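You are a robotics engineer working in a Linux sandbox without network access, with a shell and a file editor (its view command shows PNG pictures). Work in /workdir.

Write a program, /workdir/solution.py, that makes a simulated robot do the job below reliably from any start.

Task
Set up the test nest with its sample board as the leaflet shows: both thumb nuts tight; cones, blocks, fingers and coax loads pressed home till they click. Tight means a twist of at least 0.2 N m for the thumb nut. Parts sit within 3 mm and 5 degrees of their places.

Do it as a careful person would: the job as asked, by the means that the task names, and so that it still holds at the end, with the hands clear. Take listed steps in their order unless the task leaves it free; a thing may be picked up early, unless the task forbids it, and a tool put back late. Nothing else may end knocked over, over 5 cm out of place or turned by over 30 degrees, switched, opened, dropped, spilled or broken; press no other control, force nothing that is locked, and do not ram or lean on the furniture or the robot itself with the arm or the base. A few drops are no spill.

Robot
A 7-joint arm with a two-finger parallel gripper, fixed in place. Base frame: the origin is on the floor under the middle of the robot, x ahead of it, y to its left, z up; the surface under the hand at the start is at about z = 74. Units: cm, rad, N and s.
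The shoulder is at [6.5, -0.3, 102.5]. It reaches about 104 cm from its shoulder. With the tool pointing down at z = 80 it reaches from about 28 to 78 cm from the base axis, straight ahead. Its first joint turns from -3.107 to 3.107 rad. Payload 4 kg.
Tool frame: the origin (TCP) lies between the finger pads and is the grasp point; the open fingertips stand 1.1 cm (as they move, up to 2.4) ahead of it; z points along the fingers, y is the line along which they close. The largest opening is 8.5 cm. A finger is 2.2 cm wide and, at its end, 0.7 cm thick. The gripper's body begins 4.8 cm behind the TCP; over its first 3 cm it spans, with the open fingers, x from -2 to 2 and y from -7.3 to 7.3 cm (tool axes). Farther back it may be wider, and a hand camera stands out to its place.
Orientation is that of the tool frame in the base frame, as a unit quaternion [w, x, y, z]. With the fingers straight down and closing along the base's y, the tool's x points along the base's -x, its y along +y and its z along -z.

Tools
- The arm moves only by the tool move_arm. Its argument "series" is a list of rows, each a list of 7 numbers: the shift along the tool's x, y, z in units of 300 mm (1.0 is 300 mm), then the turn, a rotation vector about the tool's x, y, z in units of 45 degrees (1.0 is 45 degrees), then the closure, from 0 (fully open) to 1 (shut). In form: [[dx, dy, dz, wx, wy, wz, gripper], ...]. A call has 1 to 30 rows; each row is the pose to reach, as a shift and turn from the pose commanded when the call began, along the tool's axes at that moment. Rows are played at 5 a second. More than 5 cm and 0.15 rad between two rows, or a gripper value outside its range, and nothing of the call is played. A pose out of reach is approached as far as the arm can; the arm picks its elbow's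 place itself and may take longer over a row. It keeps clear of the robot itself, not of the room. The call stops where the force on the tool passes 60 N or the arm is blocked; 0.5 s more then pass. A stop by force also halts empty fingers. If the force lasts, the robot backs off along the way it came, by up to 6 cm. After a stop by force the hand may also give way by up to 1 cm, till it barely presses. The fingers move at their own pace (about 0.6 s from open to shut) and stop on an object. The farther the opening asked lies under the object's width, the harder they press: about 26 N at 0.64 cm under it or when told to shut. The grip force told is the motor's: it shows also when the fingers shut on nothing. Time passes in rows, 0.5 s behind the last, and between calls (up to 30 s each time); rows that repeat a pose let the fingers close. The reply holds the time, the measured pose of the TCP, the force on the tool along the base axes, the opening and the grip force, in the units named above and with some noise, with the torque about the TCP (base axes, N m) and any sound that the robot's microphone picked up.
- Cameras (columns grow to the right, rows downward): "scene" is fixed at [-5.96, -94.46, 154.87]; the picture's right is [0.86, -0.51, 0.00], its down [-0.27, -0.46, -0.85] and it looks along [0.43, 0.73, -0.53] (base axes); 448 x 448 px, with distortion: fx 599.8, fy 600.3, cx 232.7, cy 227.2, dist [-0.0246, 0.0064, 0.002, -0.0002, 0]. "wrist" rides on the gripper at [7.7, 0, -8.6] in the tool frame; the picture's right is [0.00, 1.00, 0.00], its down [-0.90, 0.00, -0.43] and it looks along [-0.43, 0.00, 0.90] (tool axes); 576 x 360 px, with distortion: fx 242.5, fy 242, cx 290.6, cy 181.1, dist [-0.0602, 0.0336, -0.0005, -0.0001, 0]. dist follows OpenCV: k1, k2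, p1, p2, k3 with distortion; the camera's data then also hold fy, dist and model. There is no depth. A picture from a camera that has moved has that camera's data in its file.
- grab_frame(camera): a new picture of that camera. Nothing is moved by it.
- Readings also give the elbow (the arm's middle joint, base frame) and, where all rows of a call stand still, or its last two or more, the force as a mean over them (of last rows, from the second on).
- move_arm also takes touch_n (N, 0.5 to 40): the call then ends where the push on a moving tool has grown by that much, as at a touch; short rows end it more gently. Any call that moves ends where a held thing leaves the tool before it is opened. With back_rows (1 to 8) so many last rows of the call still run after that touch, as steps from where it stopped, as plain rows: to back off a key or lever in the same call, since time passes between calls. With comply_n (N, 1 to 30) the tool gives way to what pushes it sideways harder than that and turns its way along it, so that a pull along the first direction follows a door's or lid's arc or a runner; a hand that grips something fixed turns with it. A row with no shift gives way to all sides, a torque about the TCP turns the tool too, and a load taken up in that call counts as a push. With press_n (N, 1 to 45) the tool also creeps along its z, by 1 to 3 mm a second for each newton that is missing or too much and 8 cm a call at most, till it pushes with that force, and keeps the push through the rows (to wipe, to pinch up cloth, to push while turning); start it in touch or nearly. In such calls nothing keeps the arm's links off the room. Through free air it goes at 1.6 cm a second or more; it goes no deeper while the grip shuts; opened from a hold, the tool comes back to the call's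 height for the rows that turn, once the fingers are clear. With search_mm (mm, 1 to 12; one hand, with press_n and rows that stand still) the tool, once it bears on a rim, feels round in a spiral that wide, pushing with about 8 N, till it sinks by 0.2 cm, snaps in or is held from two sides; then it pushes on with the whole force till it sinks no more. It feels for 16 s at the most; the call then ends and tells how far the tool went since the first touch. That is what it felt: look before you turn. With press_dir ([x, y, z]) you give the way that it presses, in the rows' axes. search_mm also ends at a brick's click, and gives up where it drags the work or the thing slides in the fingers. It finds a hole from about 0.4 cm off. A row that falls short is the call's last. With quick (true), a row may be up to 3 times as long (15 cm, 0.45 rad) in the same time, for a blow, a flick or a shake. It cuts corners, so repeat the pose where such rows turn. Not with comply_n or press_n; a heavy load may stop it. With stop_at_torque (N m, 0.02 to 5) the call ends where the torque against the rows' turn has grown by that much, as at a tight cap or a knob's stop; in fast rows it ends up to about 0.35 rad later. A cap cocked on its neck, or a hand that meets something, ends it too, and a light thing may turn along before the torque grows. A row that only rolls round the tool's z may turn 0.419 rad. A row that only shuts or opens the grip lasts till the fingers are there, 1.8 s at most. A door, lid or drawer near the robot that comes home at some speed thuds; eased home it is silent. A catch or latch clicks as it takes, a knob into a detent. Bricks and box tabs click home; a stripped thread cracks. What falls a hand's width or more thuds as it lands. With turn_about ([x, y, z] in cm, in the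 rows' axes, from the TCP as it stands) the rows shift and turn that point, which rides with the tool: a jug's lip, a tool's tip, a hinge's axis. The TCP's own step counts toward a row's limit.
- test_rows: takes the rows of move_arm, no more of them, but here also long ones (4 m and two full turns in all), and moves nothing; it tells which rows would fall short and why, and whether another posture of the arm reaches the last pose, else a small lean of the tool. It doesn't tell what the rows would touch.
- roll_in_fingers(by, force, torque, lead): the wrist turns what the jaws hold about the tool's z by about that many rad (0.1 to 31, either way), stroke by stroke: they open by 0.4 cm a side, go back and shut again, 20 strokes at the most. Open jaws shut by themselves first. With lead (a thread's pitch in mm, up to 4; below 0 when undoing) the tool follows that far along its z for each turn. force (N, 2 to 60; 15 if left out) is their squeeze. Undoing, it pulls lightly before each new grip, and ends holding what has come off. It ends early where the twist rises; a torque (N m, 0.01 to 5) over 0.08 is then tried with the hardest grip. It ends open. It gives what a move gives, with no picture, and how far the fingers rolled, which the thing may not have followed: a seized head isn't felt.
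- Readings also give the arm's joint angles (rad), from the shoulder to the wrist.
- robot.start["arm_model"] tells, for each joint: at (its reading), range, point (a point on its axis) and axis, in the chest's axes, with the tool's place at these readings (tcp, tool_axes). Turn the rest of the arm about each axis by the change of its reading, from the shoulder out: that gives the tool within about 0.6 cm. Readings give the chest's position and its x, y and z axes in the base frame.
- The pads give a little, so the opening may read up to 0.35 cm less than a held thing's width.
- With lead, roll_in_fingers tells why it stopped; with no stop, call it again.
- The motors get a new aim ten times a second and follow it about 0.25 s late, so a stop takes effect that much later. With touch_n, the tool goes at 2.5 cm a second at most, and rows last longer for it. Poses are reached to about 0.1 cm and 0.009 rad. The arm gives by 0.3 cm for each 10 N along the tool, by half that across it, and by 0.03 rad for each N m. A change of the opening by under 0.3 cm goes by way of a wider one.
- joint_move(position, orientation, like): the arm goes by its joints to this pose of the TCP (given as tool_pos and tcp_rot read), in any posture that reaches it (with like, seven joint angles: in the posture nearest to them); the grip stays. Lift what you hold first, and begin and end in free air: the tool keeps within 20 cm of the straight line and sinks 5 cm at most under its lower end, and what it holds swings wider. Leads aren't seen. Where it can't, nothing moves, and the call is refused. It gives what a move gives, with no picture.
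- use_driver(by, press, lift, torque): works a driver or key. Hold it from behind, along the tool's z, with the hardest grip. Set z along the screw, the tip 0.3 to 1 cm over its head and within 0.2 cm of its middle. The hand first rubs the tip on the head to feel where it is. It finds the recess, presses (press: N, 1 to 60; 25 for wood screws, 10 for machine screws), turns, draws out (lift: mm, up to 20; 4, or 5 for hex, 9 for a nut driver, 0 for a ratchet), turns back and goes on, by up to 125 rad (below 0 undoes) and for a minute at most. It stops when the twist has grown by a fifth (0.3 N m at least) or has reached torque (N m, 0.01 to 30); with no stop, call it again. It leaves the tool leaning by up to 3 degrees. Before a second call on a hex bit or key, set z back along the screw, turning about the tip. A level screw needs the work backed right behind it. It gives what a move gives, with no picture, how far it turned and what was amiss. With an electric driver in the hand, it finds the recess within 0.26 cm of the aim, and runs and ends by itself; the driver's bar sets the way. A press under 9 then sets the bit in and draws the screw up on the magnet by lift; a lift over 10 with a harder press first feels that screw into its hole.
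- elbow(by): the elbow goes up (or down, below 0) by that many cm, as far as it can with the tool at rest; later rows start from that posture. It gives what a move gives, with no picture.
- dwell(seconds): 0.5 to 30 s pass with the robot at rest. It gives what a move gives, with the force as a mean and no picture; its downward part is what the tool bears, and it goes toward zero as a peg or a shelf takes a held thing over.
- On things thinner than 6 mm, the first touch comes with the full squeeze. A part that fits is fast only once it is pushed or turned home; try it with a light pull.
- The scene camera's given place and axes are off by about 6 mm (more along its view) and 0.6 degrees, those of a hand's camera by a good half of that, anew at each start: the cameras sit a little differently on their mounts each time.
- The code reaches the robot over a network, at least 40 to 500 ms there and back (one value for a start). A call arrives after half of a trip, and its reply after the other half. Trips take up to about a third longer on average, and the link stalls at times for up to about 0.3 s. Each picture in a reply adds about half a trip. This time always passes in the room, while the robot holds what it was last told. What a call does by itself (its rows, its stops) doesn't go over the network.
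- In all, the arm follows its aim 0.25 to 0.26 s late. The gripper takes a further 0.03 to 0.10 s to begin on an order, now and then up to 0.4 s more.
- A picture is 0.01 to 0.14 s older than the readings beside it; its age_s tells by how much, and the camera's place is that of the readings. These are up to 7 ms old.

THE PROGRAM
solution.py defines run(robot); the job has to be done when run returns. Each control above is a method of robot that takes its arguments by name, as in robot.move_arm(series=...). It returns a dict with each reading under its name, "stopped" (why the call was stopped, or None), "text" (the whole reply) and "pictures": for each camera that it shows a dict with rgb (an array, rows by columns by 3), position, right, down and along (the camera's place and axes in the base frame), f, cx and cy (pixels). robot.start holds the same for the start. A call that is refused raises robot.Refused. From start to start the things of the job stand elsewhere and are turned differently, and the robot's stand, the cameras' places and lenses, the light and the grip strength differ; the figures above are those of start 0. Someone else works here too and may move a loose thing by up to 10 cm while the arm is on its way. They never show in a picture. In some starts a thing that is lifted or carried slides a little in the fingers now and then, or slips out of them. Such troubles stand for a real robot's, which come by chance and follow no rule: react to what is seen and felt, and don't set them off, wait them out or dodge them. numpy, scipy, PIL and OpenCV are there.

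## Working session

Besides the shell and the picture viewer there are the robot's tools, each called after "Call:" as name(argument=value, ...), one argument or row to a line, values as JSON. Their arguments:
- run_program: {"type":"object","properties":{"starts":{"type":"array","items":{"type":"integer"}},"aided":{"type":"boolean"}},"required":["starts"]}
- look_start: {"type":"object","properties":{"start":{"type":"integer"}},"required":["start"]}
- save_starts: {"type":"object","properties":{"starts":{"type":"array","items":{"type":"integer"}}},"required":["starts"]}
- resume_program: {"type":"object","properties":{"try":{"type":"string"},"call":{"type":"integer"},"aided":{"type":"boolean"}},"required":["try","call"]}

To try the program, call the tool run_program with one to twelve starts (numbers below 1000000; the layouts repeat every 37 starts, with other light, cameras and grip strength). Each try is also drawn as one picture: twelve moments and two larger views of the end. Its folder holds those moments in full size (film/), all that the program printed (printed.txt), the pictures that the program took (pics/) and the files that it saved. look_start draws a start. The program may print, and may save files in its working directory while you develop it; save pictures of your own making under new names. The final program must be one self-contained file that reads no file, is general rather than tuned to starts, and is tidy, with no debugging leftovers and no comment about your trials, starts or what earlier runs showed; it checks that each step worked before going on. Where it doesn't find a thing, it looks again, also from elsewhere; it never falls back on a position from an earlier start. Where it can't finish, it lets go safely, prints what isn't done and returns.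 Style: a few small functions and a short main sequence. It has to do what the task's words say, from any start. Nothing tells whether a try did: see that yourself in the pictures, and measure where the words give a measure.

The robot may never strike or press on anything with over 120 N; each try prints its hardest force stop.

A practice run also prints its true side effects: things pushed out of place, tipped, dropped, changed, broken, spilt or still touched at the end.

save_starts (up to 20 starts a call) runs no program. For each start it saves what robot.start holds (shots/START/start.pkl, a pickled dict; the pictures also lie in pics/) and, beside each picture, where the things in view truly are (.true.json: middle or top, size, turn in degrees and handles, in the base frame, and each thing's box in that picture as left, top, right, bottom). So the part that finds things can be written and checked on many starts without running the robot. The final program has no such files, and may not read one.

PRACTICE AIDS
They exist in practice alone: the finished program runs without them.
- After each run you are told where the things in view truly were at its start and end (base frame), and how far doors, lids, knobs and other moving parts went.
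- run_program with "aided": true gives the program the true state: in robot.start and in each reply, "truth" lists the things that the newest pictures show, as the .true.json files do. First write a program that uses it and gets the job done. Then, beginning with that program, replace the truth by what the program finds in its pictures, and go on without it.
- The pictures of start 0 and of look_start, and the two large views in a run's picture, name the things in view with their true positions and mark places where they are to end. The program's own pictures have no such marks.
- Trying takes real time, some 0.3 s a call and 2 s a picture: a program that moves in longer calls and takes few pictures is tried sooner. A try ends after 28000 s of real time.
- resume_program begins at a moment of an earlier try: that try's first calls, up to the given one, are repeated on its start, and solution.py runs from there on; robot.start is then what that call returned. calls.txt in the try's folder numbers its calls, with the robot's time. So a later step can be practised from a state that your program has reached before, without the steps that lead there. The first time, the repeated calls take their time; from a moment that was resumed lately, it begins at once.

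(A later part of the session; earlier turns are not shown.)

```bash
cd /workdir; cat src/10_geometry.py src/20_models.py src/30_view.py
```

```text
"""Sets up the test nest as its leaflet shows. Lengths are in cm, angles in rad, forces in N."""
import itertools
from dataclasses import dataclass, replace
from functools import cached_property

import cv2
import numpy as np
from scipy.spatial import cKDTree
from scipy.spatial.transform import Rotation

cv2.setNumThreads(1)
X, Y, Z = np.eye(3)
HALF, FULL = np.pi, 2 * np.pi
BENCH = 74.0


# ---------------------------------------------------------------- poses (4 x 4 matrices)

def shift(*by):
    T = np.eye(4)
    T[:3, 3] = np.hstack(by)
    return T


def turn(rotvec, about=(0, 0, 0)):
    T = np.eye(4)
    T[:3, :3] = cv2.Rodrigues(np.asarray(rotvec, float))[0]
    T[:3, 3] = about - T[:3, :3] @ about
    return T


def backed(T, by):
    return T @ shift(0, 0, -by)


def lifted(T, by):
    return shift(0, 0, by) @ T


def inv(T):
    return np.linalg.inv(T)


def carry(T, points):
    return np.asarray(points) @ T[:3, :3].T + T[:3, 3]


def rotvec(T):
    return Rotation.from_matrix(T[:3, :3]).as_rotvec()


def norm(v):
    return np.linalg.norm(v, axis=-1)


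def unit(v):
    return v / np.maximum(norm(v), 1e-9)[..., None]


def wrap(angle):
    return (angle + np.pi) % (2 * np.pi) - np.pi


def heading(v):
    return np.arctan2(v[1], v[0])


def apart(A, B):
    """Distance and angle between two poses."""
    return norm(A[:3, 3] - B[:3, 3]), norm(rotvec(inv(A) @ B))


def between(A, B, share):
    T = A @ turn(share * rotvec(inv(A) @ B))
    T[:3, 3] = A[:3, 3] + share * (B[:3, 3] - A[:3, 3])
    return T


def spread(lo, hi, step):
    return np.linspace(lo, hi, max(2, int(np.ceil(abs(hi - lo) / step)) + 1))


def circle(x, y, z, r, step):
    """Points on a level circle, and their outward directions."""
    a = np.linspace(0, 2 * np.pi, max(14, int(2 * np.pi * r / step)), endpoint=False)
    out = np.column_stack([np.cos(a), np.sin(a), 0 * a])
    return np.array([x, y, z]) + r * out, out


# ---------------------------------------------------------------- shapes

class Shape:
    """A body of boxes (x0, x1, y0, y1, z0, z1) and upright rods (x, y, z0, z1, r0, r1).

    Rings (x, y, z, r) are the rims of holes and screws that show from above.
    """

    def __init__(self, boxes=(), rods=(), rings=(), step=0.25):
        self.boxes = np.array(boxes, float).reshape(-1, 3, 2)
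        self.rods = np.array(rods, float).reshape(-1, 6)
        self.rings, self.step = rings, step
        self.skin = self._skin(2 * step)
        self.middle = (self.skin.min(0) + self.skin.max(0)) / 2
        self.radius = norm(self.skin - self.middle).max()
        self.creases = [np.vstack(column) for column in zip(*self._creases())]

    def _skin(self, step):
        points = []
        for box in self.boxes:
            grid = np.stack(np.meshgrid(*[spread(*side, step) for side in box]), -1).reshape(-1, 3)
            points.append(grid[np.isclose(grid[:, :, None], box).any((1, 2))])
        for x, y, z0, z1, r0, r1 in self.rods:
            points += [circle(x, y, z, np.interp(z, (z0, z1), (r0, r1)), step)[0] for z in spread(z0, z1, step)]
        return np.vstack(points)

    def _creases(self):
        """Yields edge points with their direction and the normals of the two faces that meet there."""
        for box, k, i, j in itertools.product(self.boxes, range(3), (0, 1), (0, 1)):
            a, b = (k + 1) % 3, (k + 2) % 3
            along = spread(*box[k], self.step)
            points = np.zeros((len(along) - 1, 3))
            points[:, k], points[:, a], points[:, b] = (along[1:] + along[:-1]) / 2, box[a, i], box[b, j]
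            axes = np.eye(3)[:, None] + 0 * points
            yield points, axes[k], (2 * i - 1) * axes[a], (2 * j - 1) * axes[b]
        for x, y, z0, z1, r0, r1 in self.rods:
            for z, r, face, joined in ((z0, r0, -Z, (2, 3, 5)), (z1, r1, Z, (3, 2, 4))):
                if not any(np.allclose(rod[[0, 1, joined[1], joined[2]]], (x, y, z, r)) for rod in self.rods):
                    points, out = circle(x, y, z, r, self.step)
                    yield points, np.cross(Z, out), out, face + 0 * out
        for ring in self.rings:
            points, out = circle(*ring, self.step / 2)
            yield points, np.cross(Z, out), Z + 0 * out, Z + 0 * out

    def edges(self, eye):
        """The points and directions of the edges that face an eye."""
        points, along, first, second = self.creases
        seen = (((eye - points) * first).sum(1) > 0) | (((eye - points) * second).sum(1) > 0)
        points, along = [points[seen]], [along[seen]]
        for x, y, z0, z1, r0, r1 in self.rods:
            to_eye = eye - (x, y, z0)
            cosine = (r0 + (r1 - r0) * to_eye[2] / (z1 - z0)) / max(norm(to_eye[:2]), 1e-6)
            for side in (-1, 1) if abs(cosine) < 1 else ():
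                angle = heading(to_eye) + side * np.arccos(cosine)
                out = np.array([np.cos(angle), np.sin(angle), 0])
                a, b = (x, y, z0) + r0 * out, (x, y, z1) + r1 * out
                share = spread(0, 1, self.step / (z1 - z0))
                points.append(a + (share[1:] + share[:-1])[:, None] / 2 * (b - a))
                along.append(unit(b - a) + 0 * points[-1])
        return np.vstack(points), np.vstack(along)

    def distance(self, points):
        """How far points lie from the body; below 0 inside it."""
        nearest = np.full(len(points), np.inf)
        for box in self.boxes:
            over = np.abs(points - box.mean(1)) - (box[:, 1] - box[:, 0]) / 2
            nearest = np.minimum(nearest, norm(np.maximum(over, 0)) + np.minimum(over.max(1), 0))
        for x, y, z0, z1, r0, r1 in self.rods:
            side = np.hypot(points[:, 0] - x, points[:, 1] - y) - np.interp(points[:, 2], (z0, z1), (r0, r1))
            end = np.maximum(z0 - points[:, 2], points[:, 2] - z1)
            outside = np.hypot(np.maximum(side, 0), np.maximum(end, 0))
            nearest = np.minimum(nearest, outside + np.minimum(np.maximum(side, end), 0))
        return nearest

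    def hides(self, points, eye):
        """Which points the body hides from an eye."""
        rays = eye - points
        rays = np.where(np.abs(rays) < 1e-9, 1e-9, rays)
        hidden = np.zeros(len(points), bool)
        start = 0.06 / norm(rays)
        for box in self.boxes:
            a, b = (box[:, 0] + 0.01 - points) / rays, (box[:, 1] - 0.01 - points) / rays
            hidden |= np.maximum(np.minimum(a, b).max(1), start) < np.minimum(np.maximum(a, b).min(1), 1)
        for x, y, z0, z1, r0, r1 in self.rods:
            a, b = (z0 + 0.01 - points[:, 2]) / rays[:, 2], (z1 - 0.01 - points[:, 2]) / rays[:, 2]
            lo, hi = np.maximum(np.minimum(a, b), start), np.minimum(np.maximum(a, b), 1)
            closest = np.clip((((x, y) - points[:, :2]) * rays[:, :2]).sum(1) / (rays[:, :2] ** 2).sum(1), lo, hi)
            at = points + closest[:, None] * rays
            hidden |= (lo < hi) & (norm(at[:, :2] - (x, y)) < np.interp(at[:, 2], (z0, z1), (r0, r1)) - 0.03)
        return hidden


def box(half_x, half_y, z0, z1, x=0.0, y=0.0):
    return x - half_x, x + half_x, y - half_y, y + half_y, z0, z1


def rod(r, z0, z1, x=0.0, y=0.0, to=None):
    return x, y, z0, z1, r, r if to is None else to


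def corners(x, y):
    return [(-x, y), (x, y), (-x, -y), (x, -y)]


# ---------------------------------------------------------------- the things of the job

DECK, BOARD_SEAT, PLATE_SEAT, PLATE_TOP, POST_TOP = 3.4, 6.1, 8.4, 9.2, 10.7
CONE_HOLES, FINGER_HOLES = corners(6.4, 2.0), corners(4.4, 1.3)
POSTS, JACKS = [(-10.5, 0), (10.5, 0)], [(-3.0, -5.0), (3.0, -5.0)]
POCKETS = {'yellow': -3.75, 'red': -1.25, 'blue': 1.25, 'green': 3.75}
CONE_STANDS = [(x, -2.5) for x in (-7.5, -2.5, 2.5, 7.5)]

BASE = Shape([box(13, 6.5, 0, DECK), box(4.95, 1.7, DECK, DECK + 0.6)],
             [part for at in POSTS for part in (rod(0.5, DECK, 9.1, *at), rod(0.4, 9.1, POST_TOP, *at))]
             + [part for at in JACKS for part in (rod(0.5, DECK, 3.65, *at), rod(0.25, 3.65, 4.6, *at))],
             [(*at, DECK, 0.3) for at in CONE_HOLES] + [(*at, DECK, 0.36) for at in corners(11.53, 5.02)], 0.3)
HOLDER = Shape([box(9.7, 4.5, 0.3, 3.4), box(11.5, 4.5, 0, 0.3)],
               rings=[(x, -y, 3.4, 0.3) for x, y in CONE_STANDS], step=0.3)
TRAY = Shape([box(7.5, 9.5, 0, 0.3), box(0.4, 8.5, 0.3, 1.6, -5), box(0.4, 8.5, 0.3, 1.6, 5)],
             rings=[(*at, 0.3, 0.3) for at in corners(6.93, 8.93)], step=0.3)
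LEAFLET = Shape([(-21.2, 21.2, 0, 0.3, 0, 30.4)], step=0.5)
LEAFLET_LEAN = turn(np.radians(-30) * X)
CONE = Shape(rods=[rod(0.28, -1, 0), rod(0.7, 0, 2.7), rod(0.27, 2.7, 3.1), rod(0.27, 3.1, 3.8, to=0.09)], step=0.15)
BLOCK = Shape([box(0.9, 1.4, 0, 2.12)], step=0.15)
BOARD = Shape([box(7.5, 2.9, 0, 0.16), box(1.6, 1.6, 0.16, 0.72, -1.4), box(0.9, 0.6, 0.16, 1.13, 2.1, -1.9),
               box(0.8, 0.8, 0.16, 0.3, 2.0, 0.9)], rings=[(*at, 0.16, 0.33) for at in CONE_HOLES])
SLEEVE = Shape(rods=[rod(1.09, 0, 5)], rings=[(0, 0, 5, 0.54)], step=0.15)
PLATE = Shape([box(12.23, 2.51, 0, 0.8)],
              rings=[(*at, 0.8, 0.29) for at in FINGER_HOLES] + [(*at, 0.8, 0.52) for at in POSTS])
NUT = Shape(rods=[rod(0.8, 0, 0.55), rod(1.38, 0.55, 1.5)], rings=[(0, 0, 1.5, 0.43)], step=0.15)
FINGER = Shape(rods=[rod(0.11, -2.9, -1.9, to=0.29), rod(0.29, -1.9, 0), rod(0.69, 0, 1.37)], step=0.15)
LOAD = Shape(rods=[rod(0.72, 0, 1.05), rod(0.6, 1.05, 2.03), rod(0.62, 2.03, 2.33)], step=0.15)


# ---------------------------------------------------------------- pictures and edge fitting

# Bounds of log(red / green), log(blue / green) and brightness, with the light set by the bench's green.
PAINTS = {'any': (-9, 9, -9, 9, -1, 999), 'bench': (-0.48, -0.22, -0.25, -0.06, 70, 999),
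          'red': (0.45, 9, -0.5, 0.3, 40, 999), 'blue': (-1.5, 0.0, 0.2, 9, 40, 999),
          'green': (-9, -0.56, -1.5, -0.33, 50, 999), 'yellow': (-0.15, 0.35, -9, -0.8, 60, 999),
          'amber': (-0.08, 0.45, -0.85, -0.24, 80, 999), 'brass': (-0.1, 0.4, -1.1, -0.08, 90, 999),
          'black': (-0.3, 0.2, -0.2, 0.2, -1, 75), 'white': (-0.12, 0.12, -0.2, 0.08, 150, 999),
          'olive': (-0.06, 0.16, -0.26, -0.075, 50, 190), 'grey': (-0.12, 0.08, -0.075, 0.1, 35, 175),
          'resist': (-0.9, -0.1, -0.6, -0.2, 45, 190)}


def camera_pose(picture):
    T = shift(picture['position'])
    T[:3, :3] = Rotation.from_matrix(np.column_stack([picture[k] for k in ('right', 'down', 'along')])).as_matrix()
    return T


class View:
    """A picture, and the pose of its camera: the tool's pose and the camera's mount on it."""

    def __init__(self, picture, tool, mount=np.eye(4)):
        self.rgb, self.tool, self.pose = picture['rgb'], tool, tool @ mount
        self.lens = np.array([[picture['f'], 0, picture['cx']],
                              [0, picture.get('fy', picture['f']), picture['cy']], [0, 0, 1]])
        self.dist = np.array(picture.get('dist', np.zeros(5)), float)
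        self.clear = np.pad(np.ones(np.subtract(self.rgb.shape[:2], 6), np.uint8), 3)

    def cover(self, points):
        """Blanks out what lies behind a body that is given by its points."""
        points = points[(points - self.eye) @ self.pose[:3, 2] > 1]
        if len(points):
            cv2.fillConvexPoly(self.clear, cv2.convexHull(self.project(points).round().astype(np.int32)), 0)

    @property
    def eye(self):
        return self.pose[:3, 3]

    def project(self, points):
        local = (np.asarray(points) - self.eye) @ self.pose[:3, :3]
        x, y = np.clip(local[..., :2] / np.maximum(local[..., 2:], 1e-3), -3, 3).T
        k1, k2, p1, p2, k3 = self.dist
        r2 = np.minimum(x * x + y * y, 3)
        gain = 1 + r2 * (k1 + r2 * (k2 + r2 * k3))
        bent = np.array([x * gain + 2 * p1 * x * y + p2 * (r2 + 2 * x * x),
                         y * gain + 2 * p2 * x * y + p1 * (r2 + 2 * y * y)]).T
        return bent * self.lens.diagonal()[:2] + self.lens[:2, 2]

    def rays(self, pixels):
        flat = cv2.undistortPoints(np.asarray(pixels, float).reshape(-1, 1, 2), self.lens, self.dist)[:, 0]
        return unit(np.column_stack([flat, np.ones(len(flat))])) @ self.pose[:3, :3].T

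    def on_level(self, pixels, z):
        rays = self.rays(pixels)
        return self.eye + rays * (z - self.eye[2]) / np.minimum(rays[:, 2:], -1e-3)

    def at(self, image, points):
        """An image's values where the points show; 0 beyond its border."""
        u, v = np.clip(self.project(points).round(), 0, np.subtract(image.shape[1::-1], 1)).astype(int).T
        return image[v, u]

    def shows(self, points, screens=()):
        """Which points are in the picture and hidden by none of the screens (shapes with their poses)."""
        seen = self.at(self.clear, points) > 0
        for shape, T in screens:
            rays = unit(points[seen] - self.eye)
            middle = carry(T, shape.middle) - self.eye
            if seen.any() and norm(np.cross(rays, middle)).min() < shape.radius:
                seen[seen] = ~shape.hides(carry(inv(T), points[seen]), carry(inv(T), self.eye))
        return seen

    def sample(self, image, pixels):
        pixels = pixels.astype(np.float32)
        return cv2.remap(image, pixels[..., 0], pixels[..., 1], cv2.INTER_LINEAR, borderMode=cv2.BORDER_REPLICATE)

    @cached_property
    def tones(self):
        """The colours on a scale that shows steps in the dark as well as in the light."""
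        return np.sqrt(self.rgb.astype(np.float32) + 10) * 24

    @cached_property
    def paints(self):
        """One bit for each paint that a pixel may have."""
        rgb = cv2.GaussianBlur(self.rgb.astype(np.float32), (3, 3), 0.6)
        r, g, b = np.moveaxis(rgb, 2, 0)
        bench = rgb[(r > 0.58 * g) & (r < 0.85 * g) & (b > 0.74 * g) & (b < 0.98 * g) & (g > 60)][::7]
        rgb *= (126, 180, 153) / np.median(bench, 0) if len(bench) > 300 else 1
        logs = np.log(rgb + 10)
        traits = np.dstack([logs[..., 0] - logs[..., 1], logs[..., 2] - logs[..., 1], rgb.max(2)])
        return sum((cv2.inRange(traits, bounds[::2], bounds[1::2]) > 0).astype(np.uint16) << k
                   for k, bounds in enumerate(PAINTS.values()))


def has_paint(bits, paint):
    return bits >> list(PAINTS).index(paint) & 1


def visible_edges(view, shape, T, screens=()):
    points, along = shape.edges(carry(inv(T), view.eye))
    seen = view.shows(carry(T, points), [(shape, T), *screens])
    return points[seen], along[seen]


def edge_offsets(view, points, along, reach):
    """For each edge point: the offset (px) to the picture's nearest edge, its strength, and px per cm."""
    pixels = view.project(points)
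    tangent = unit(view.project(points + 0.01 * along) - pixels)
    normal = tangent[:, ::-1] * (1, -1)
    steps = np.arange(-reach - 1.5, reach + 1.6, 0.5)
    line = pixels[:, None] + steps[:, None] * normal[:, None]
    profile = sum(view.sample(view.tones, line + k * tangent[:, None]) for k in (-0.8, 0, 0.8)) / 3
    slope, steps = norm(profile[:, 4:] - profile[:, :-4]), steps[3:-3]
    before, here, after = slope[:, :-2], slope[:, 1:-1], slope[:, 2:]
    merit = np.where((here >= before) & (here > after), np.sqrt(here) * np.exp(-0.7 * (steps / reach) ** 2), 0)
    best = np.arange(len(points)), merit.argmax(1)
    bend = np.minimum(before[best] - 2 * here[best] + after[best], -1e-6)
    offset = steps[best[1]] + 0.5 * np.clip((before[best] - after[best]) / (2 * bend), -0.5, 0.5)
    strength = np.where(merit[best] > 0, np.clip((here[best] - 5) / 20, 0, 1), 0)
    gain = np.column_stack([((view.project(points + 0.01 * axis) - pixels) * normal).sum(1) for axis in np.eye(3)])
    return offset, strength, gain / 0.01


def edge_rows(view, edges, T, reach, centre):
    """Offsets, weights and their derivatives for a shift and a turn about a centre, in the base frame."""
    points = carry(T, edges[0])
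    offset, strength, gain = edge_offsets(view, points, edges[1] @ T[:3, :3].T, reach)
    return offset, strength, np.hstack([gain, np.cross(points - centre, gain)])


def robust_step(offset, strength, rows, reach, stiffness, drift):
    """The least-squares step that meets most edges, held back by a prior."""
    step = np.zeros(rows.shape[1])
    for scale in (0.6 * reach, 0.35 * reach, 0.25 * reach, 0.2 * reach):
        weight = strength / (1 + ((offset - rows @ step) / max(scale, 0.35)) ** 2) ** 2
        step = np.linalg.solve((rows.T * weight) @ rows + np.diag(stiffness),
                               rows.T @ (weight * offset) - stiffness * drift)
    return step


def fit(shape, T, views, slack, screens=(), reaches=(6, 4, 2.5, 1.5), axes=np.eye(3)):
    """Lays a shape's edges on those in the pictures; returns its pose and the share of edges that were met.

    slack tells how far the pose may be off: shifts and turns along the given axes.
    """
    stiffness, drift = 1 / np.maximum(slack, 1e-5) ** 2, np.zeros(6)
    basis = np.kron(np.eye(2), axes)
    for reach in (*reaches, None):
        centre = carry(T, shape.middle)
        seen = [(view, visible_edges(view, shape, T, screens)) for view in views]
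        rows = [edge_rows(view, edges, T, reach or 1.5, centre) for view, edges in seen if len(edges[0]) > 5]
        if not rows:
            return T, 0.0
        offset, strength, rows = (np.concatenate(column) for column in zip(*rows))
        if reach is None:
            return T, float(np.mean(strength * np.exp(-(offset / 0.8) ** 2)))
        step = robust_step(offset, strength, rows @ basis, reach, stiffness, drift)
        drift += step
        step = basis @ step
        T = shift(step[:3]) @ turn(step[3:], centre) @ T


def calibrate(things, views, mount, reaches=(6, 4, 2.5, 1.5, 1.5)):
    """Finds how the hand camera sits on its mount, from level things seen in many views."""
    level = [0, 1, 5]
    stiffness = np.r_[1 / np.repeat([0.5, 0.02], 3) ** 2, np.ones(3 * len(things))]
    for reach in reaches:
        stack = []
        for view, (k, thing) in itertools.product(views, enumerate(things)):
            edges = visible_edges(view, thing.shape, thing.pose, [(o.shape, o.pose) for o in things if o is not thing])
            if len(edges[0]) > 30:
                offset, strength, own = edge_rows(view, edges, thing.pose, reach, thing.at)
                about_eye = own[:, 3:] + np.cross(thing.at - view.eye, own[:, :3])
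                rows = np.zeros((len(offset), len(stiffness)))
                rows[:, :6] = -np.hstack([own[:, :3] @ view.pose[:3, :3], about_eye @ view.pose[:3, :3]])
                rows[:, 6 + 3 * k:9 + 3 * k] = own[:, level]
                stack.append((offset, strength, rows))
        offset, strength, rows = (np.concatenate(column) for column in zip(*stack))
        step = robust_step(offset, strength, rows, reach, stiffness, 0 * stiffness)
        mount = mount @ shift(step[:3]) @ turn(step[3:6])
        for view in views:
            view.pose = view.tool @ mount
        for thing, (x, y, yaw) in zip(things, step[6:].reshape(-1, 3)):
            thing.pose = shift(x, y, 0) @ turn(yaw * Z, thing.at) @ thing.pose
    return mount
```

```bash
cd /workdir; cat src/40_kinematics.py src/50_finding.py src/60_arm.py
```

```text
# ---------------------------------------------------------------- the arm's reach and the hand's shape

SHOULDER = np.array([6.0, 0.0, 102.5])
UPPER_ARM, FOREARM, HAND_LENGTH = 42.1, 31.45, 30.95
JOINT_ROOM = np.array([[-2.6, 2.6], [-0.6, 1.9], [-1, 1], [0.22, 2.46], [-1.9, 1.9], [0.25, 1.92], [-2.75, 2.75]])
DOWN = turn(np.pi * X)
FULL_OPENING = 8.54


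def joints_for(T, spare=0.0):
    """The joint angles that reach a pose with the elbow up, or None; spare is how far they may leave their room."""
    wrist = T[:3, 3] - HAND_LENGTH * T[:3, 2] - SHOULDER
    span = norm(wrist)
    cosine = (span ** 2 - UPPER_ARM ** 2 - FOREARM ** 2) / (2 * UPPER_ARM * FOREARM)
    if abs(cosine) > 1:
        return None
    swing, bend = heading(wrist), np.arccos(cosine)
    lean = np.arccos(wrist[2] / span) - np.arctan2(FOREARM * np.sin(bend), UPPER_ARM + FOREARM * cosine)
    M = (turn(swing * Z) @ turn((lean + bend) * Y)).T[:3, :3] @ T[:3, :3]
    twist, flex, roll = heading(M[:, 2]), np.arccos(np.clip(M[2, 2], -1, 1)), np.arctan2(-M[2, 1], M[2, 0])
    q = np.array([swing, lean, 0, bend, -twist, flex, -roll])
    return q if ((q > JOINT_ROOM[:, 0] - spare) & (q < JOINT_ROOM[:, 1] + spare)).all() else None


def pose_for(q):
    return (shift(SHOULDER) @ turn(q[0] * Z) @ turn(q[1] * Y) @ shift(UPPER_ARM * Z) @ turn(q[3] * Y)
            @ shift(FOREARM * Z) @ turn(-q[4] * Z) @ turn(q[5] * Y) @ turn((np.pi - q[6]) * Z) @ shift(HAND_LENGTH * Z))


def fingertip(opening):
    """How far the fingertips stand ahead of the TCP."""
    return np.interp(opening, (0, 1.3, 2.1, 3.4, 4.5, 5.55, 6.8, 7.7, 8.54),
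                     (2.39, 2.45, 2.43, 2.33, 2.18, 1.99, 1.68, 1.41, 1.1))


def hand_boxes(opening, margin=0.0):
    """The hand as boxes in the tool frame; the margin is added to all but the fingers."""
    half, tip = opening / 2, fingertip(opening)
    finger = np.array([(-1.1, 1.1, half, half + 0.75, tip - 3.8, tip),
                       (-0.8, 0.8, half + 0.7, half + 1.35, tip - 4.2, tip - 0.6),
                       (-1.45, 1.45, half - 0.1, half + 1.7, tip - 5.3, tip - 3.7),
                       (-1.45, 1.45, half, half + 3.3, tip - 6.5, tip - 4.4)])
    body = np.array([(-2, 2, -max(half + 4, 5.5), max(half + 4, 5.5), -7.0, tip - 5.8),
                     (-2, 2, -7.4, 7.4, -10, -6.5), (-3.9, 3.9, -3.9, 3.9, -21, -10.2),
                     (-5.5, -3, -2.5, 2.5, -12.4, -8.6), (3, 7.9, -4.7, 4.7, -17.2, -14.1),
                     (6.4, 9.9, -1.4, 1.4, -12, -8.6), (3, 7, -1, 1, -13.3, -10.6), (-5, 5, -5, 5, -36, -21)])
    body += margin * np.tile([-1, 1], 3)
    return np.vstack([finger, finger[:, [0, 1, 3, 2, 4, 5]] * (1, 1, -1, -1, 1, 1), body]).reshape(-1, 3, 2)


# ---------------------------------------------------------------- finding things

@dataclass(eq=False)
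class Kind:
    """A sort of thing. It looks the same after a turn by its period about its z (0: after any turn).

    A patch is a paint, its weight, the weight against it on the rim round the patch, and the patch's shape.
    A rest is a pose in which the thing is laid out, and the level over the bench that bears it.
    """
    name: str
    count: int
    shape: Shape
    patches: list
    rests: list
    period: float = 0.0


@dataclass(eq=False)
class Thing:
    kind: Kind
    pose: np.ndarray
    score: float = 0.0
    askew: bool = False
    done: bool = False

    @property
    def shape(self):
        return self.kind.shape

    @property
    def at(self):
        return carry(self.pose, self.shape.middle)

    @property
    def skin(self):
        return carry(self.pose, self.shape.skin)

    def distance(self, points):
        return self.shape.distance(carry(inv(self.pose), points))


def slab(*boxes):
    return Shape(boxes)


def resting(shape, attitude):
    return lifted(attitude, -carry(attitude, shape.skin)[:, 2].min())


UPRIGHT, ON_SIDE, ON_END, UPSIDE_DOWN = np.eye(4), turn(HALF / 2 * Y), turn(HALF / 2 * X), turn(HALF * X)
ON_BENCH, ON_RAILS, IN_HOLDER = (UPRIGHT, 0), (UPRIGHT, 1.6), (UPRIGHT, 3.4)
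KINDS = {kind.name: kind for kind in [
    Kind('leaflet', 1, LEAFLET, [('white', 1, 0, slab(box(21, 0, 0.3, 0.9))),
                                 ('bench', 1, 0, slab(box(21, 0.7, -0.5, -0.5, y=-1.3))),
                                 ('bench', 1, 0, slab(*[box(0.6, 0, 0, 1.5, x) for x in (-23, 23)]))],
         [(LEAFLET_LEAN, 0)], FULL),
    Kind('base', 1, BASE, [('olive', 1, 0.8, slab(box(13, 6.5, DECK, DECK)))], [ON_BENCH], FULL),
    Kind('plate', 1, PLATE, [('amber', 1, 0.8, PLATE)], [ON_RAILS, ON_BENCH], HALF),
    Kind('holder', 1, HOLDER, [('grey', 1, 0.8, slab(box(10.8, 4.5, 2, 2)))], [ON_BENCH], HALF),
    Kind('board', 1, BOARD, [('resist', 1, 0.8, slab(BOARD.boxes[0])), ('white', 0.6, 0.8, slab(*BOARD.boxes[1:3]))],
         [ON_BENCH, ON_RAILS], FULL),
    Kind('tray', 1, TRAY, [('grey', 1, 0.8, slab(box(7.5, 9.5, 0.3, 0.3)))], [ON_BENCH], HALF),
    *[Kind(paint + ' block', 1, BLOCK, [(paint, 1, 0.8, BLOCK)], [ON_BENCH], HALF) for paint in POCKETS],
    Kind('cone', 4, CONE, [('white', 1, 0.8, CONE)], [IN_HOLDER]),
    Kind('sleeve', 2, SLEEVE, [('black', 1, 0.8, SLEEVE)], [ON_BENCH]),
    Kind('nut', 2, NUT, [('brass', 1, 0.8, NUT)], [ON_BENCH]),
    Kind('finger', 4, FINGER, [('amber', 1, 0.8, FINGER)], [(resting(FINGER, ON_SIDE), 0), IN_HOLDER]),
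    Kind('load', 2, LOAD, [('blue', 1, 0.8, Shape(rods=[rod(0.25, 2.2, 2.3), rod(0.55, 2.2, 2.3)]))], [ON_BENCH])]}
RESTING, ASKEW = np.array([1, 1, 0, 0, 0, 0.2]), np.array([1, 1, 1, 0.2, 0.2, 0.2])
SEEN, SEEN_WELL = 0.4, 0.55
WIDE_REACHES = (12, 9, 6, 4, 2.5, 1.5)


class Chart:
    """A top view of the bench within an outline, put together from several pictures."""

    def __init__(self, views, outline, cell=0.4):
        self.views, self.cell, self.levels, self.shares = views, cell, {}, {}
        lo, hi = outline.min(0) - 4, outline.max(0) + 4
        self.cells = np.stack(np.meshgrid(*map(np.arange, lo, hi, (cell, cell)), BENCH), -1)[:, :, 0]
        corners = ((outline - lo) / cell).round().astype(np.int32)
        self.inside = cv2.fillConvexPoly(np.zeros(self.cells.shape[:2], np.uint8), corners, 1)

    def share(self, paint, height):
        """The share of the pictures that show a paint at a height over the bench."""
        height = round(height * 1.5) / 1.5
        if height not in self.levels:
            self.levels[height] = [self._read(view, height) for view in self.views]
        if (paint, height) not in self.shares:
            painted, seen = np.zeros((2, *self.inside.shape), np.float32)
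            for window, bits, weight in self.levels[height]:
                painted[window] += weight * has_paint(bits, paint)
                seen[window] += weight * has_paint(bits, 'any')
            self.shares[paint, height] = painted / np.maximum(seen, 0.02)
        return self.shares[paint, height]

    def _read(self, view, height):
        away = (self.cells[..., :2] - view.eye[:2]) / (view.eye[2] - BENCH)
        window = np.ix_(np.abs(away[:, 0, 1]) < 1.5, np.abs(away[0, :, 0]) < 1.5)
        weight = (1 + (away[window] ** 2).sum(2)) ** -2
        bits = view.at(view.paints * view.clear, self.cells[window].reshape(-1, 3) + height * Z)
        return window, bits.reshape(weight.shape), weight.astype(np.float32)

    def response(self, kind, rest):
        """How well the paints at each cell suit a thing that rests there in a given way."""
        total = 0
        for paint, weight, against, shape in kind.patches:
            points = carry(rest, shape.skin)
            half = int(np.abs(points[:, :2]).max() / self.cell) + 5
            patch = np.zeros((2 * half + 1,) * 2, np.float32)
            patch[tuple((points[:, 1::-1] / self.cell).round().astype(int).T + half)] = 1
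            patch = cv2.morphologyEx(patch, cv2.MORPH_CLOSE, np.ones((3, 3)))
            rim = cv2.dilate(patch, np.ones((5, 5))) - patch
            kernel = patch / patch.sum() - against * rim / rim.sum()
            total = total + weight * cv2.filter2D(self.share(paint, points[:, 2].mean()), -1, kernel)
        return self.inside * total / sum(patch[1] for patch in kind.patches)

    def guesses(self, kind, rest):
        """Poses that a thing resting in a given way may have, each with its merit."""
        span = kind.period if abs(rest[2, 2]) > 0.5 else FULL
        rest = shift(*-carry(rest, kind.patches[0][3].middle)[:2], 0) @ rest
        best, best_yaw = np.zeros((2, *self.inside.shape), np.float32)
        for yaw in np.linspace(0, span, max(1, int(span * (3 + 0.5 * kind.shape.radius))), endpoint=False):
            response = self.response(kind, turn(yaw * Z) @ rest)
            best_yaw[response > best] = yaw
            best = np.maximum(best, response)
        peaks = (best == cv2.dilate(best, np.ones((7, 7)))) & (best > 0.15)
        return [(best[cell], shift(self.cells[cell]) @ turn(best_yaw[cell] * Z) @ rest)
                for cell in zip(*np.nonzero(peaks))]


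def bench_outline(views):
    chart = Chart(views, SHOULDER[:2] + 100 * np.array([[-1, -1], [1, -1], [1, 1], [-1, 1]]), 1.0)
    green = cv2.morphologyEx((chart.share('bench', 0) > 0.6).astype(np.uint8), cv2.MORPH_OPEN, np.ones((4, 4)))
    return cv2.convexHull(chart.cells[green > 0][:, :2].astype(np.float32))[:, 0].astype(float)


def screens_near(point, things, reach=12):
    return [(thing.shape, thing.pose) for thing in things if norm(thing.at - point) < thing.shape.radius + reach]


def tilted_poses(shape, T):
    """The pose with each side in turn propped up on something."""
    points = carry(T, shape.skin)
    long = np.linalg.svd(points[:, :2] - points[:, :2].mean(0), full_matrices=False)[2][0]
    for angle, rise in itertools.product(heading(long) + np.arange(4) * HALF / 2, (1.9, 3.8)):
        way = np.array([np.cos(angle), np.sin(angle), 0])
        tilt = turn(np.arcsin(min(rise / np.ptp(points @ way), 0.85)) * np.cross(way, Z), points.mean(0))
        yield shift(0, 0, BENCH - carry(tilt, points)[:, 2].min()) @ tilt @ T


def refit(kind, starts, views, slack, screens):
    """The best fit from some poses; where that is poor, edges are sought farther off."""
    best = max((Thing(kind, *fit(kind.shape, start, views, slack, screens)) for start in starts), key=merit)
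    if best.score < SEEN_WELL:
        best = max(best, Thing(kind, *fit(kind.shape, best.pose, views, slack, screens, WIDE_REACHES)), key=merit)
    return best


def settle(kind, T, views, others, askew=False):
    """Fits a thing near a guessed pose: resting level, or else, if that is allowed, askew."""
    at = carry(T, kind.shape.middle)
    screens = screens_near(at, others)
    views = sorted(views, key=lambda view: norm(view.eye - at) + 99 * (not view.shows(at[None])[0]))[:5]
    yaws = {BASE: (0, HALF), BOARD: (0, HALF), HOLDER: (0, HALF), BLOCK: np.arange(4) * HALF / 4}.get(kind.shape, [0])
    starts = [turn(yaw * Z, at) @ T for yaw in yaws]
    best = refit(kind, starts, views, RESTING, screens)
    if askew and best.score < SEEN_WELL and len(views) > 1:
        starts = [best.pose, *tilted_poses(kind.shape, best.pose)]
        fits = [Thing(kind, *fit(kind.shape, start, views, ASKEW, screens), askew=True) for start in starts]
        best = max([best] + [thing for thing in fits if thing.skin[:, 2].min() > BENCH - 0.25], key=merit)
    return best


def merit(thing):
    return thing.score - 0.08 * thing.askew


def taken(kind, T, others):
    """Whether a pose lies within a thing that is known already."""
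    core = carry(T, (kind.shape.skin[::3] + kind.shape.middle) / 2)
    return any(np.mean(other.distance(core) < 0.15) > 0.45 for other in others
               if norm(other.at - core[0]) < other.shape.radius + kind.shape.radius)


def floors(things):
    """The level faces that could bear a small part: each a thing, its first box, and the height over the bench."""
    return [(thing, thing.shape.boxes[0], thing.pose[2, 3] + thing.shape.boxes[0, 2, 1] - BENCH) for thing in things
            if thing.shape in (BASE, HOLDER, TRAY, BOARD, PLATE) and not thing.askew]


def borne(point, level, things):
    """Whether there is a floor at a level under a point."""
    levels = [height for thing, face, height in floors(things)
              if (np.abs(carry(inv(thing.pose), point)[:2]) < face[:2, 1] + 0.3).all()]
    return any(abs(height - level) < 0.15 for height in levels or [0])


def guesses_for(kind, chart, others, fallen):
    """Poses that a thing may have, the likeliest first; one that has fallen may lie any way up on any floor."""
    rests = [(rest, level, level > 2) for rest, level in kind.rests]
    if fallen:
        attitudes = {CONE: [ON_SIDE], SLEEVE: [UPRIGHT, ON_SIDE], FINGER: [ON_SIDE, UPSIDE_DOWN],
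                     BLOCK: [UPRIGHT, ON_SIDE, ON_END, UPSIDE_DOWN], NUT: [UPRIGHT, ON_SIDE, UPSIDE_DOWN],
                     LOAD: [UPRIGHT, ON_SIDE, UPSIDE_DOWN]}.get(kind.shape, [UPRIGHT])
        levels = {0, *(round(height, 1) for _, _, height in floors(others))}
        rests += [(resting(kind.shape, attitude), level, True) for attitude in attitudes for level in levels]
    guesses = [(worth, T) for rest, level, on_floor in rests for worth, T in chart.guesses(kind, lifted(rest, level))
               if not on_floor or borne(carry(T, kind.shape.middle), level, others)]
    return [T for _, T in sorted(guesses, key=lambda guess: -guess[0]) if not taken(kind, T, others)]


def search(kind, count, chart, others, fallen=False):
    """Looks in a chart for so many more things of a kind."""
    guesses = guesses_for(kind, chart, others, fallen)
    places = np.array([carry(T, kind.shape.middle)[:2] for T in guesses])
    found = []
    for askew, enough, tries in ((False, SEEN_WELL, 8), (fallen or kind.shape in (BOARD, FINGER), SEEN, 3)):
        fits, tried = [], np.zeros(len(guesses), bool)
        for k, T in enumerate(guesses):
            if len(found) < count and len(fits) < count + tries and not tried[k] and not taken(kind, T, found):
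                rivals = np.flatnonzero(~tried & (norm(places - places[k]) < 1.5))
                tried[rivals] = True
                fits.append(max((settle(kind, guesses[j], chart.views, others + found, askew) for j in rivals[:6]),
                                key=merit))
                if fits[-1].score > SEEN_WELL and not taken(kind, fits[-1].pose, others + found):
                    found.append(fits.pop())
        for thing in sorted(fits, key=merit, reverse=True):
            if len(found) < count and thing.score > enough and not taken(kind, thing.pose, others + found):
                found.append(thing)
    return found


# ---------------------------------------------------------------- the arm

GIVE = 0.03  # cm for each N along the tool


class Mishap(Exception):
    """A step did not go as planned."""


class Hopeless(Exception):
    """A step cannot be done."""


def steps_between(A, B, step=4.5):
    distance, angle = apart(A, B)
    count = int(max(1, np.ceil(distance / step), np.ceil(angle / 0.14)))
    return [between(A, B, k / count) for k in range(1, count + 1)]


class Arm:
    """Moves the tool by poses in the base frame, and keeps the latest readings."""

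    def __init__(self, robot):
        self.robot, self.closure, self.clicks = robot, 0.0, 0
        self.note(robot.start)
        self.aim = self.pose
        self.mount = self.told_mount = inv(self.pose) @ camera_pose(robot.start['pictures']['wrist'])

    def note(self, reply):
        w, *xyz = reply['tcp_rot']
        self.pose = shift(reply['tool_pos'])
        self.pose[:3, :3] = Rotation.from_quat([*xyz, w]).as_matrix()
        self.opening, self.force = reply['grip_width'], np.array(reply['wrist_force'])
        self.joints, self.text = np.array(reply['joint angles']), reply['text']
        self.stopped = reply['stopped'] or ('out of reach' if 'out of reach' in self.text else None)
        self.clicks += 'snap' in self.text
        trace(self)

    def play(self, poses, **options):
        """Runs through the poses; tells whether it got to the last."""
        for first in range(0, len(poses), 30):
            part = poses[first:first + 30]
            moves = [inv(self.aim) @ T for T in part]
            rows = [[*map(float, np.r_[D[:3, 3] / 30, rotvec(D) / (np.pi / 4)]), self.closure] for D in moves]
            self.note(self.robot.move_arm(series=rows, **options))
            self.aim = self.pose if self.stopped else part[-1]
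            if self.stopped:
                return False
        return True

    def line(self, T, step=4.5, **options):
        return self.play(steps_between(self.aim, T, step), **options)

    def swing(self, T, like):
        """Goes to a pose by the joints, in the posture nearest to the given one."""
        x, y, z, w = Rotation.from_matrix(T[:3, :3]).as_quat()
        self.note(self.robot.joint_move(position=T[:3, 3].tolist(), orientation=[w, x, y, z], like=like.tolist()))
        self.aim = self.pose if self.stopped else T
        return not self.stopped

    def home_in(self, T):
        """Goes to a nearby pose in free air, free of the drift that relative moves leave."""
        return self.swing(T, self.joints)

    def press(self, force, seconds, **options):
        """Creeps straight down, or up, till the tool pushes with a force."""
        start = self.aim
        if self.play([start] * round(5 * seconds), press_n=force, press_dir=(-start[2, :3]).tolist(), **options):
            self.aim = lifted(start, self.pose[2, 3] - start[2, 3] - GIVE * max(self.force[2], 0))

    def bear(self, force, way):
        """Creeps down, by about a given way at the most, till the tool meets something."""
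        lowest = self.pose[2, 3] - way
        while True:
            before = self.pose[2, 3]
            self.press(force, np.clip(0.6 + before - lowest, 1.2, 4))
            if self.stopped or self.force[2] > 0.6 * force or not lowest < self.pose[2, 3] < before - 0.1:
                return

    def retreat(self, by):
        """Draws the tool back along itself, as far as it can go."""
        self.line(backed(self.aim, by), 1.0)
        self.aim = self.pose

    def grip(self, opening):
        self.closure = float(np.clip(1 - opening / FULL_OPENING, 0, 1))
        self.play([self.aim] * 2)

    def look(self):
        """A picture from the hand camera, whose axes are told more finely than the tool's."""
        picture = self.robot.grab_frame(camera='wrist')['pictures']['wrist']
        tool = camera_pose(picture) @ inv(self.told_mount)
        tool[:3, 3] = self.pose[:3, 3]
        view = View(picture, tool, self.mount)
        for part in hand_boxes(self.opening)[:8]:
            view.cover(carry(tool, box_corners(part[None] + (-0.12, 0.12))))
        return view
```

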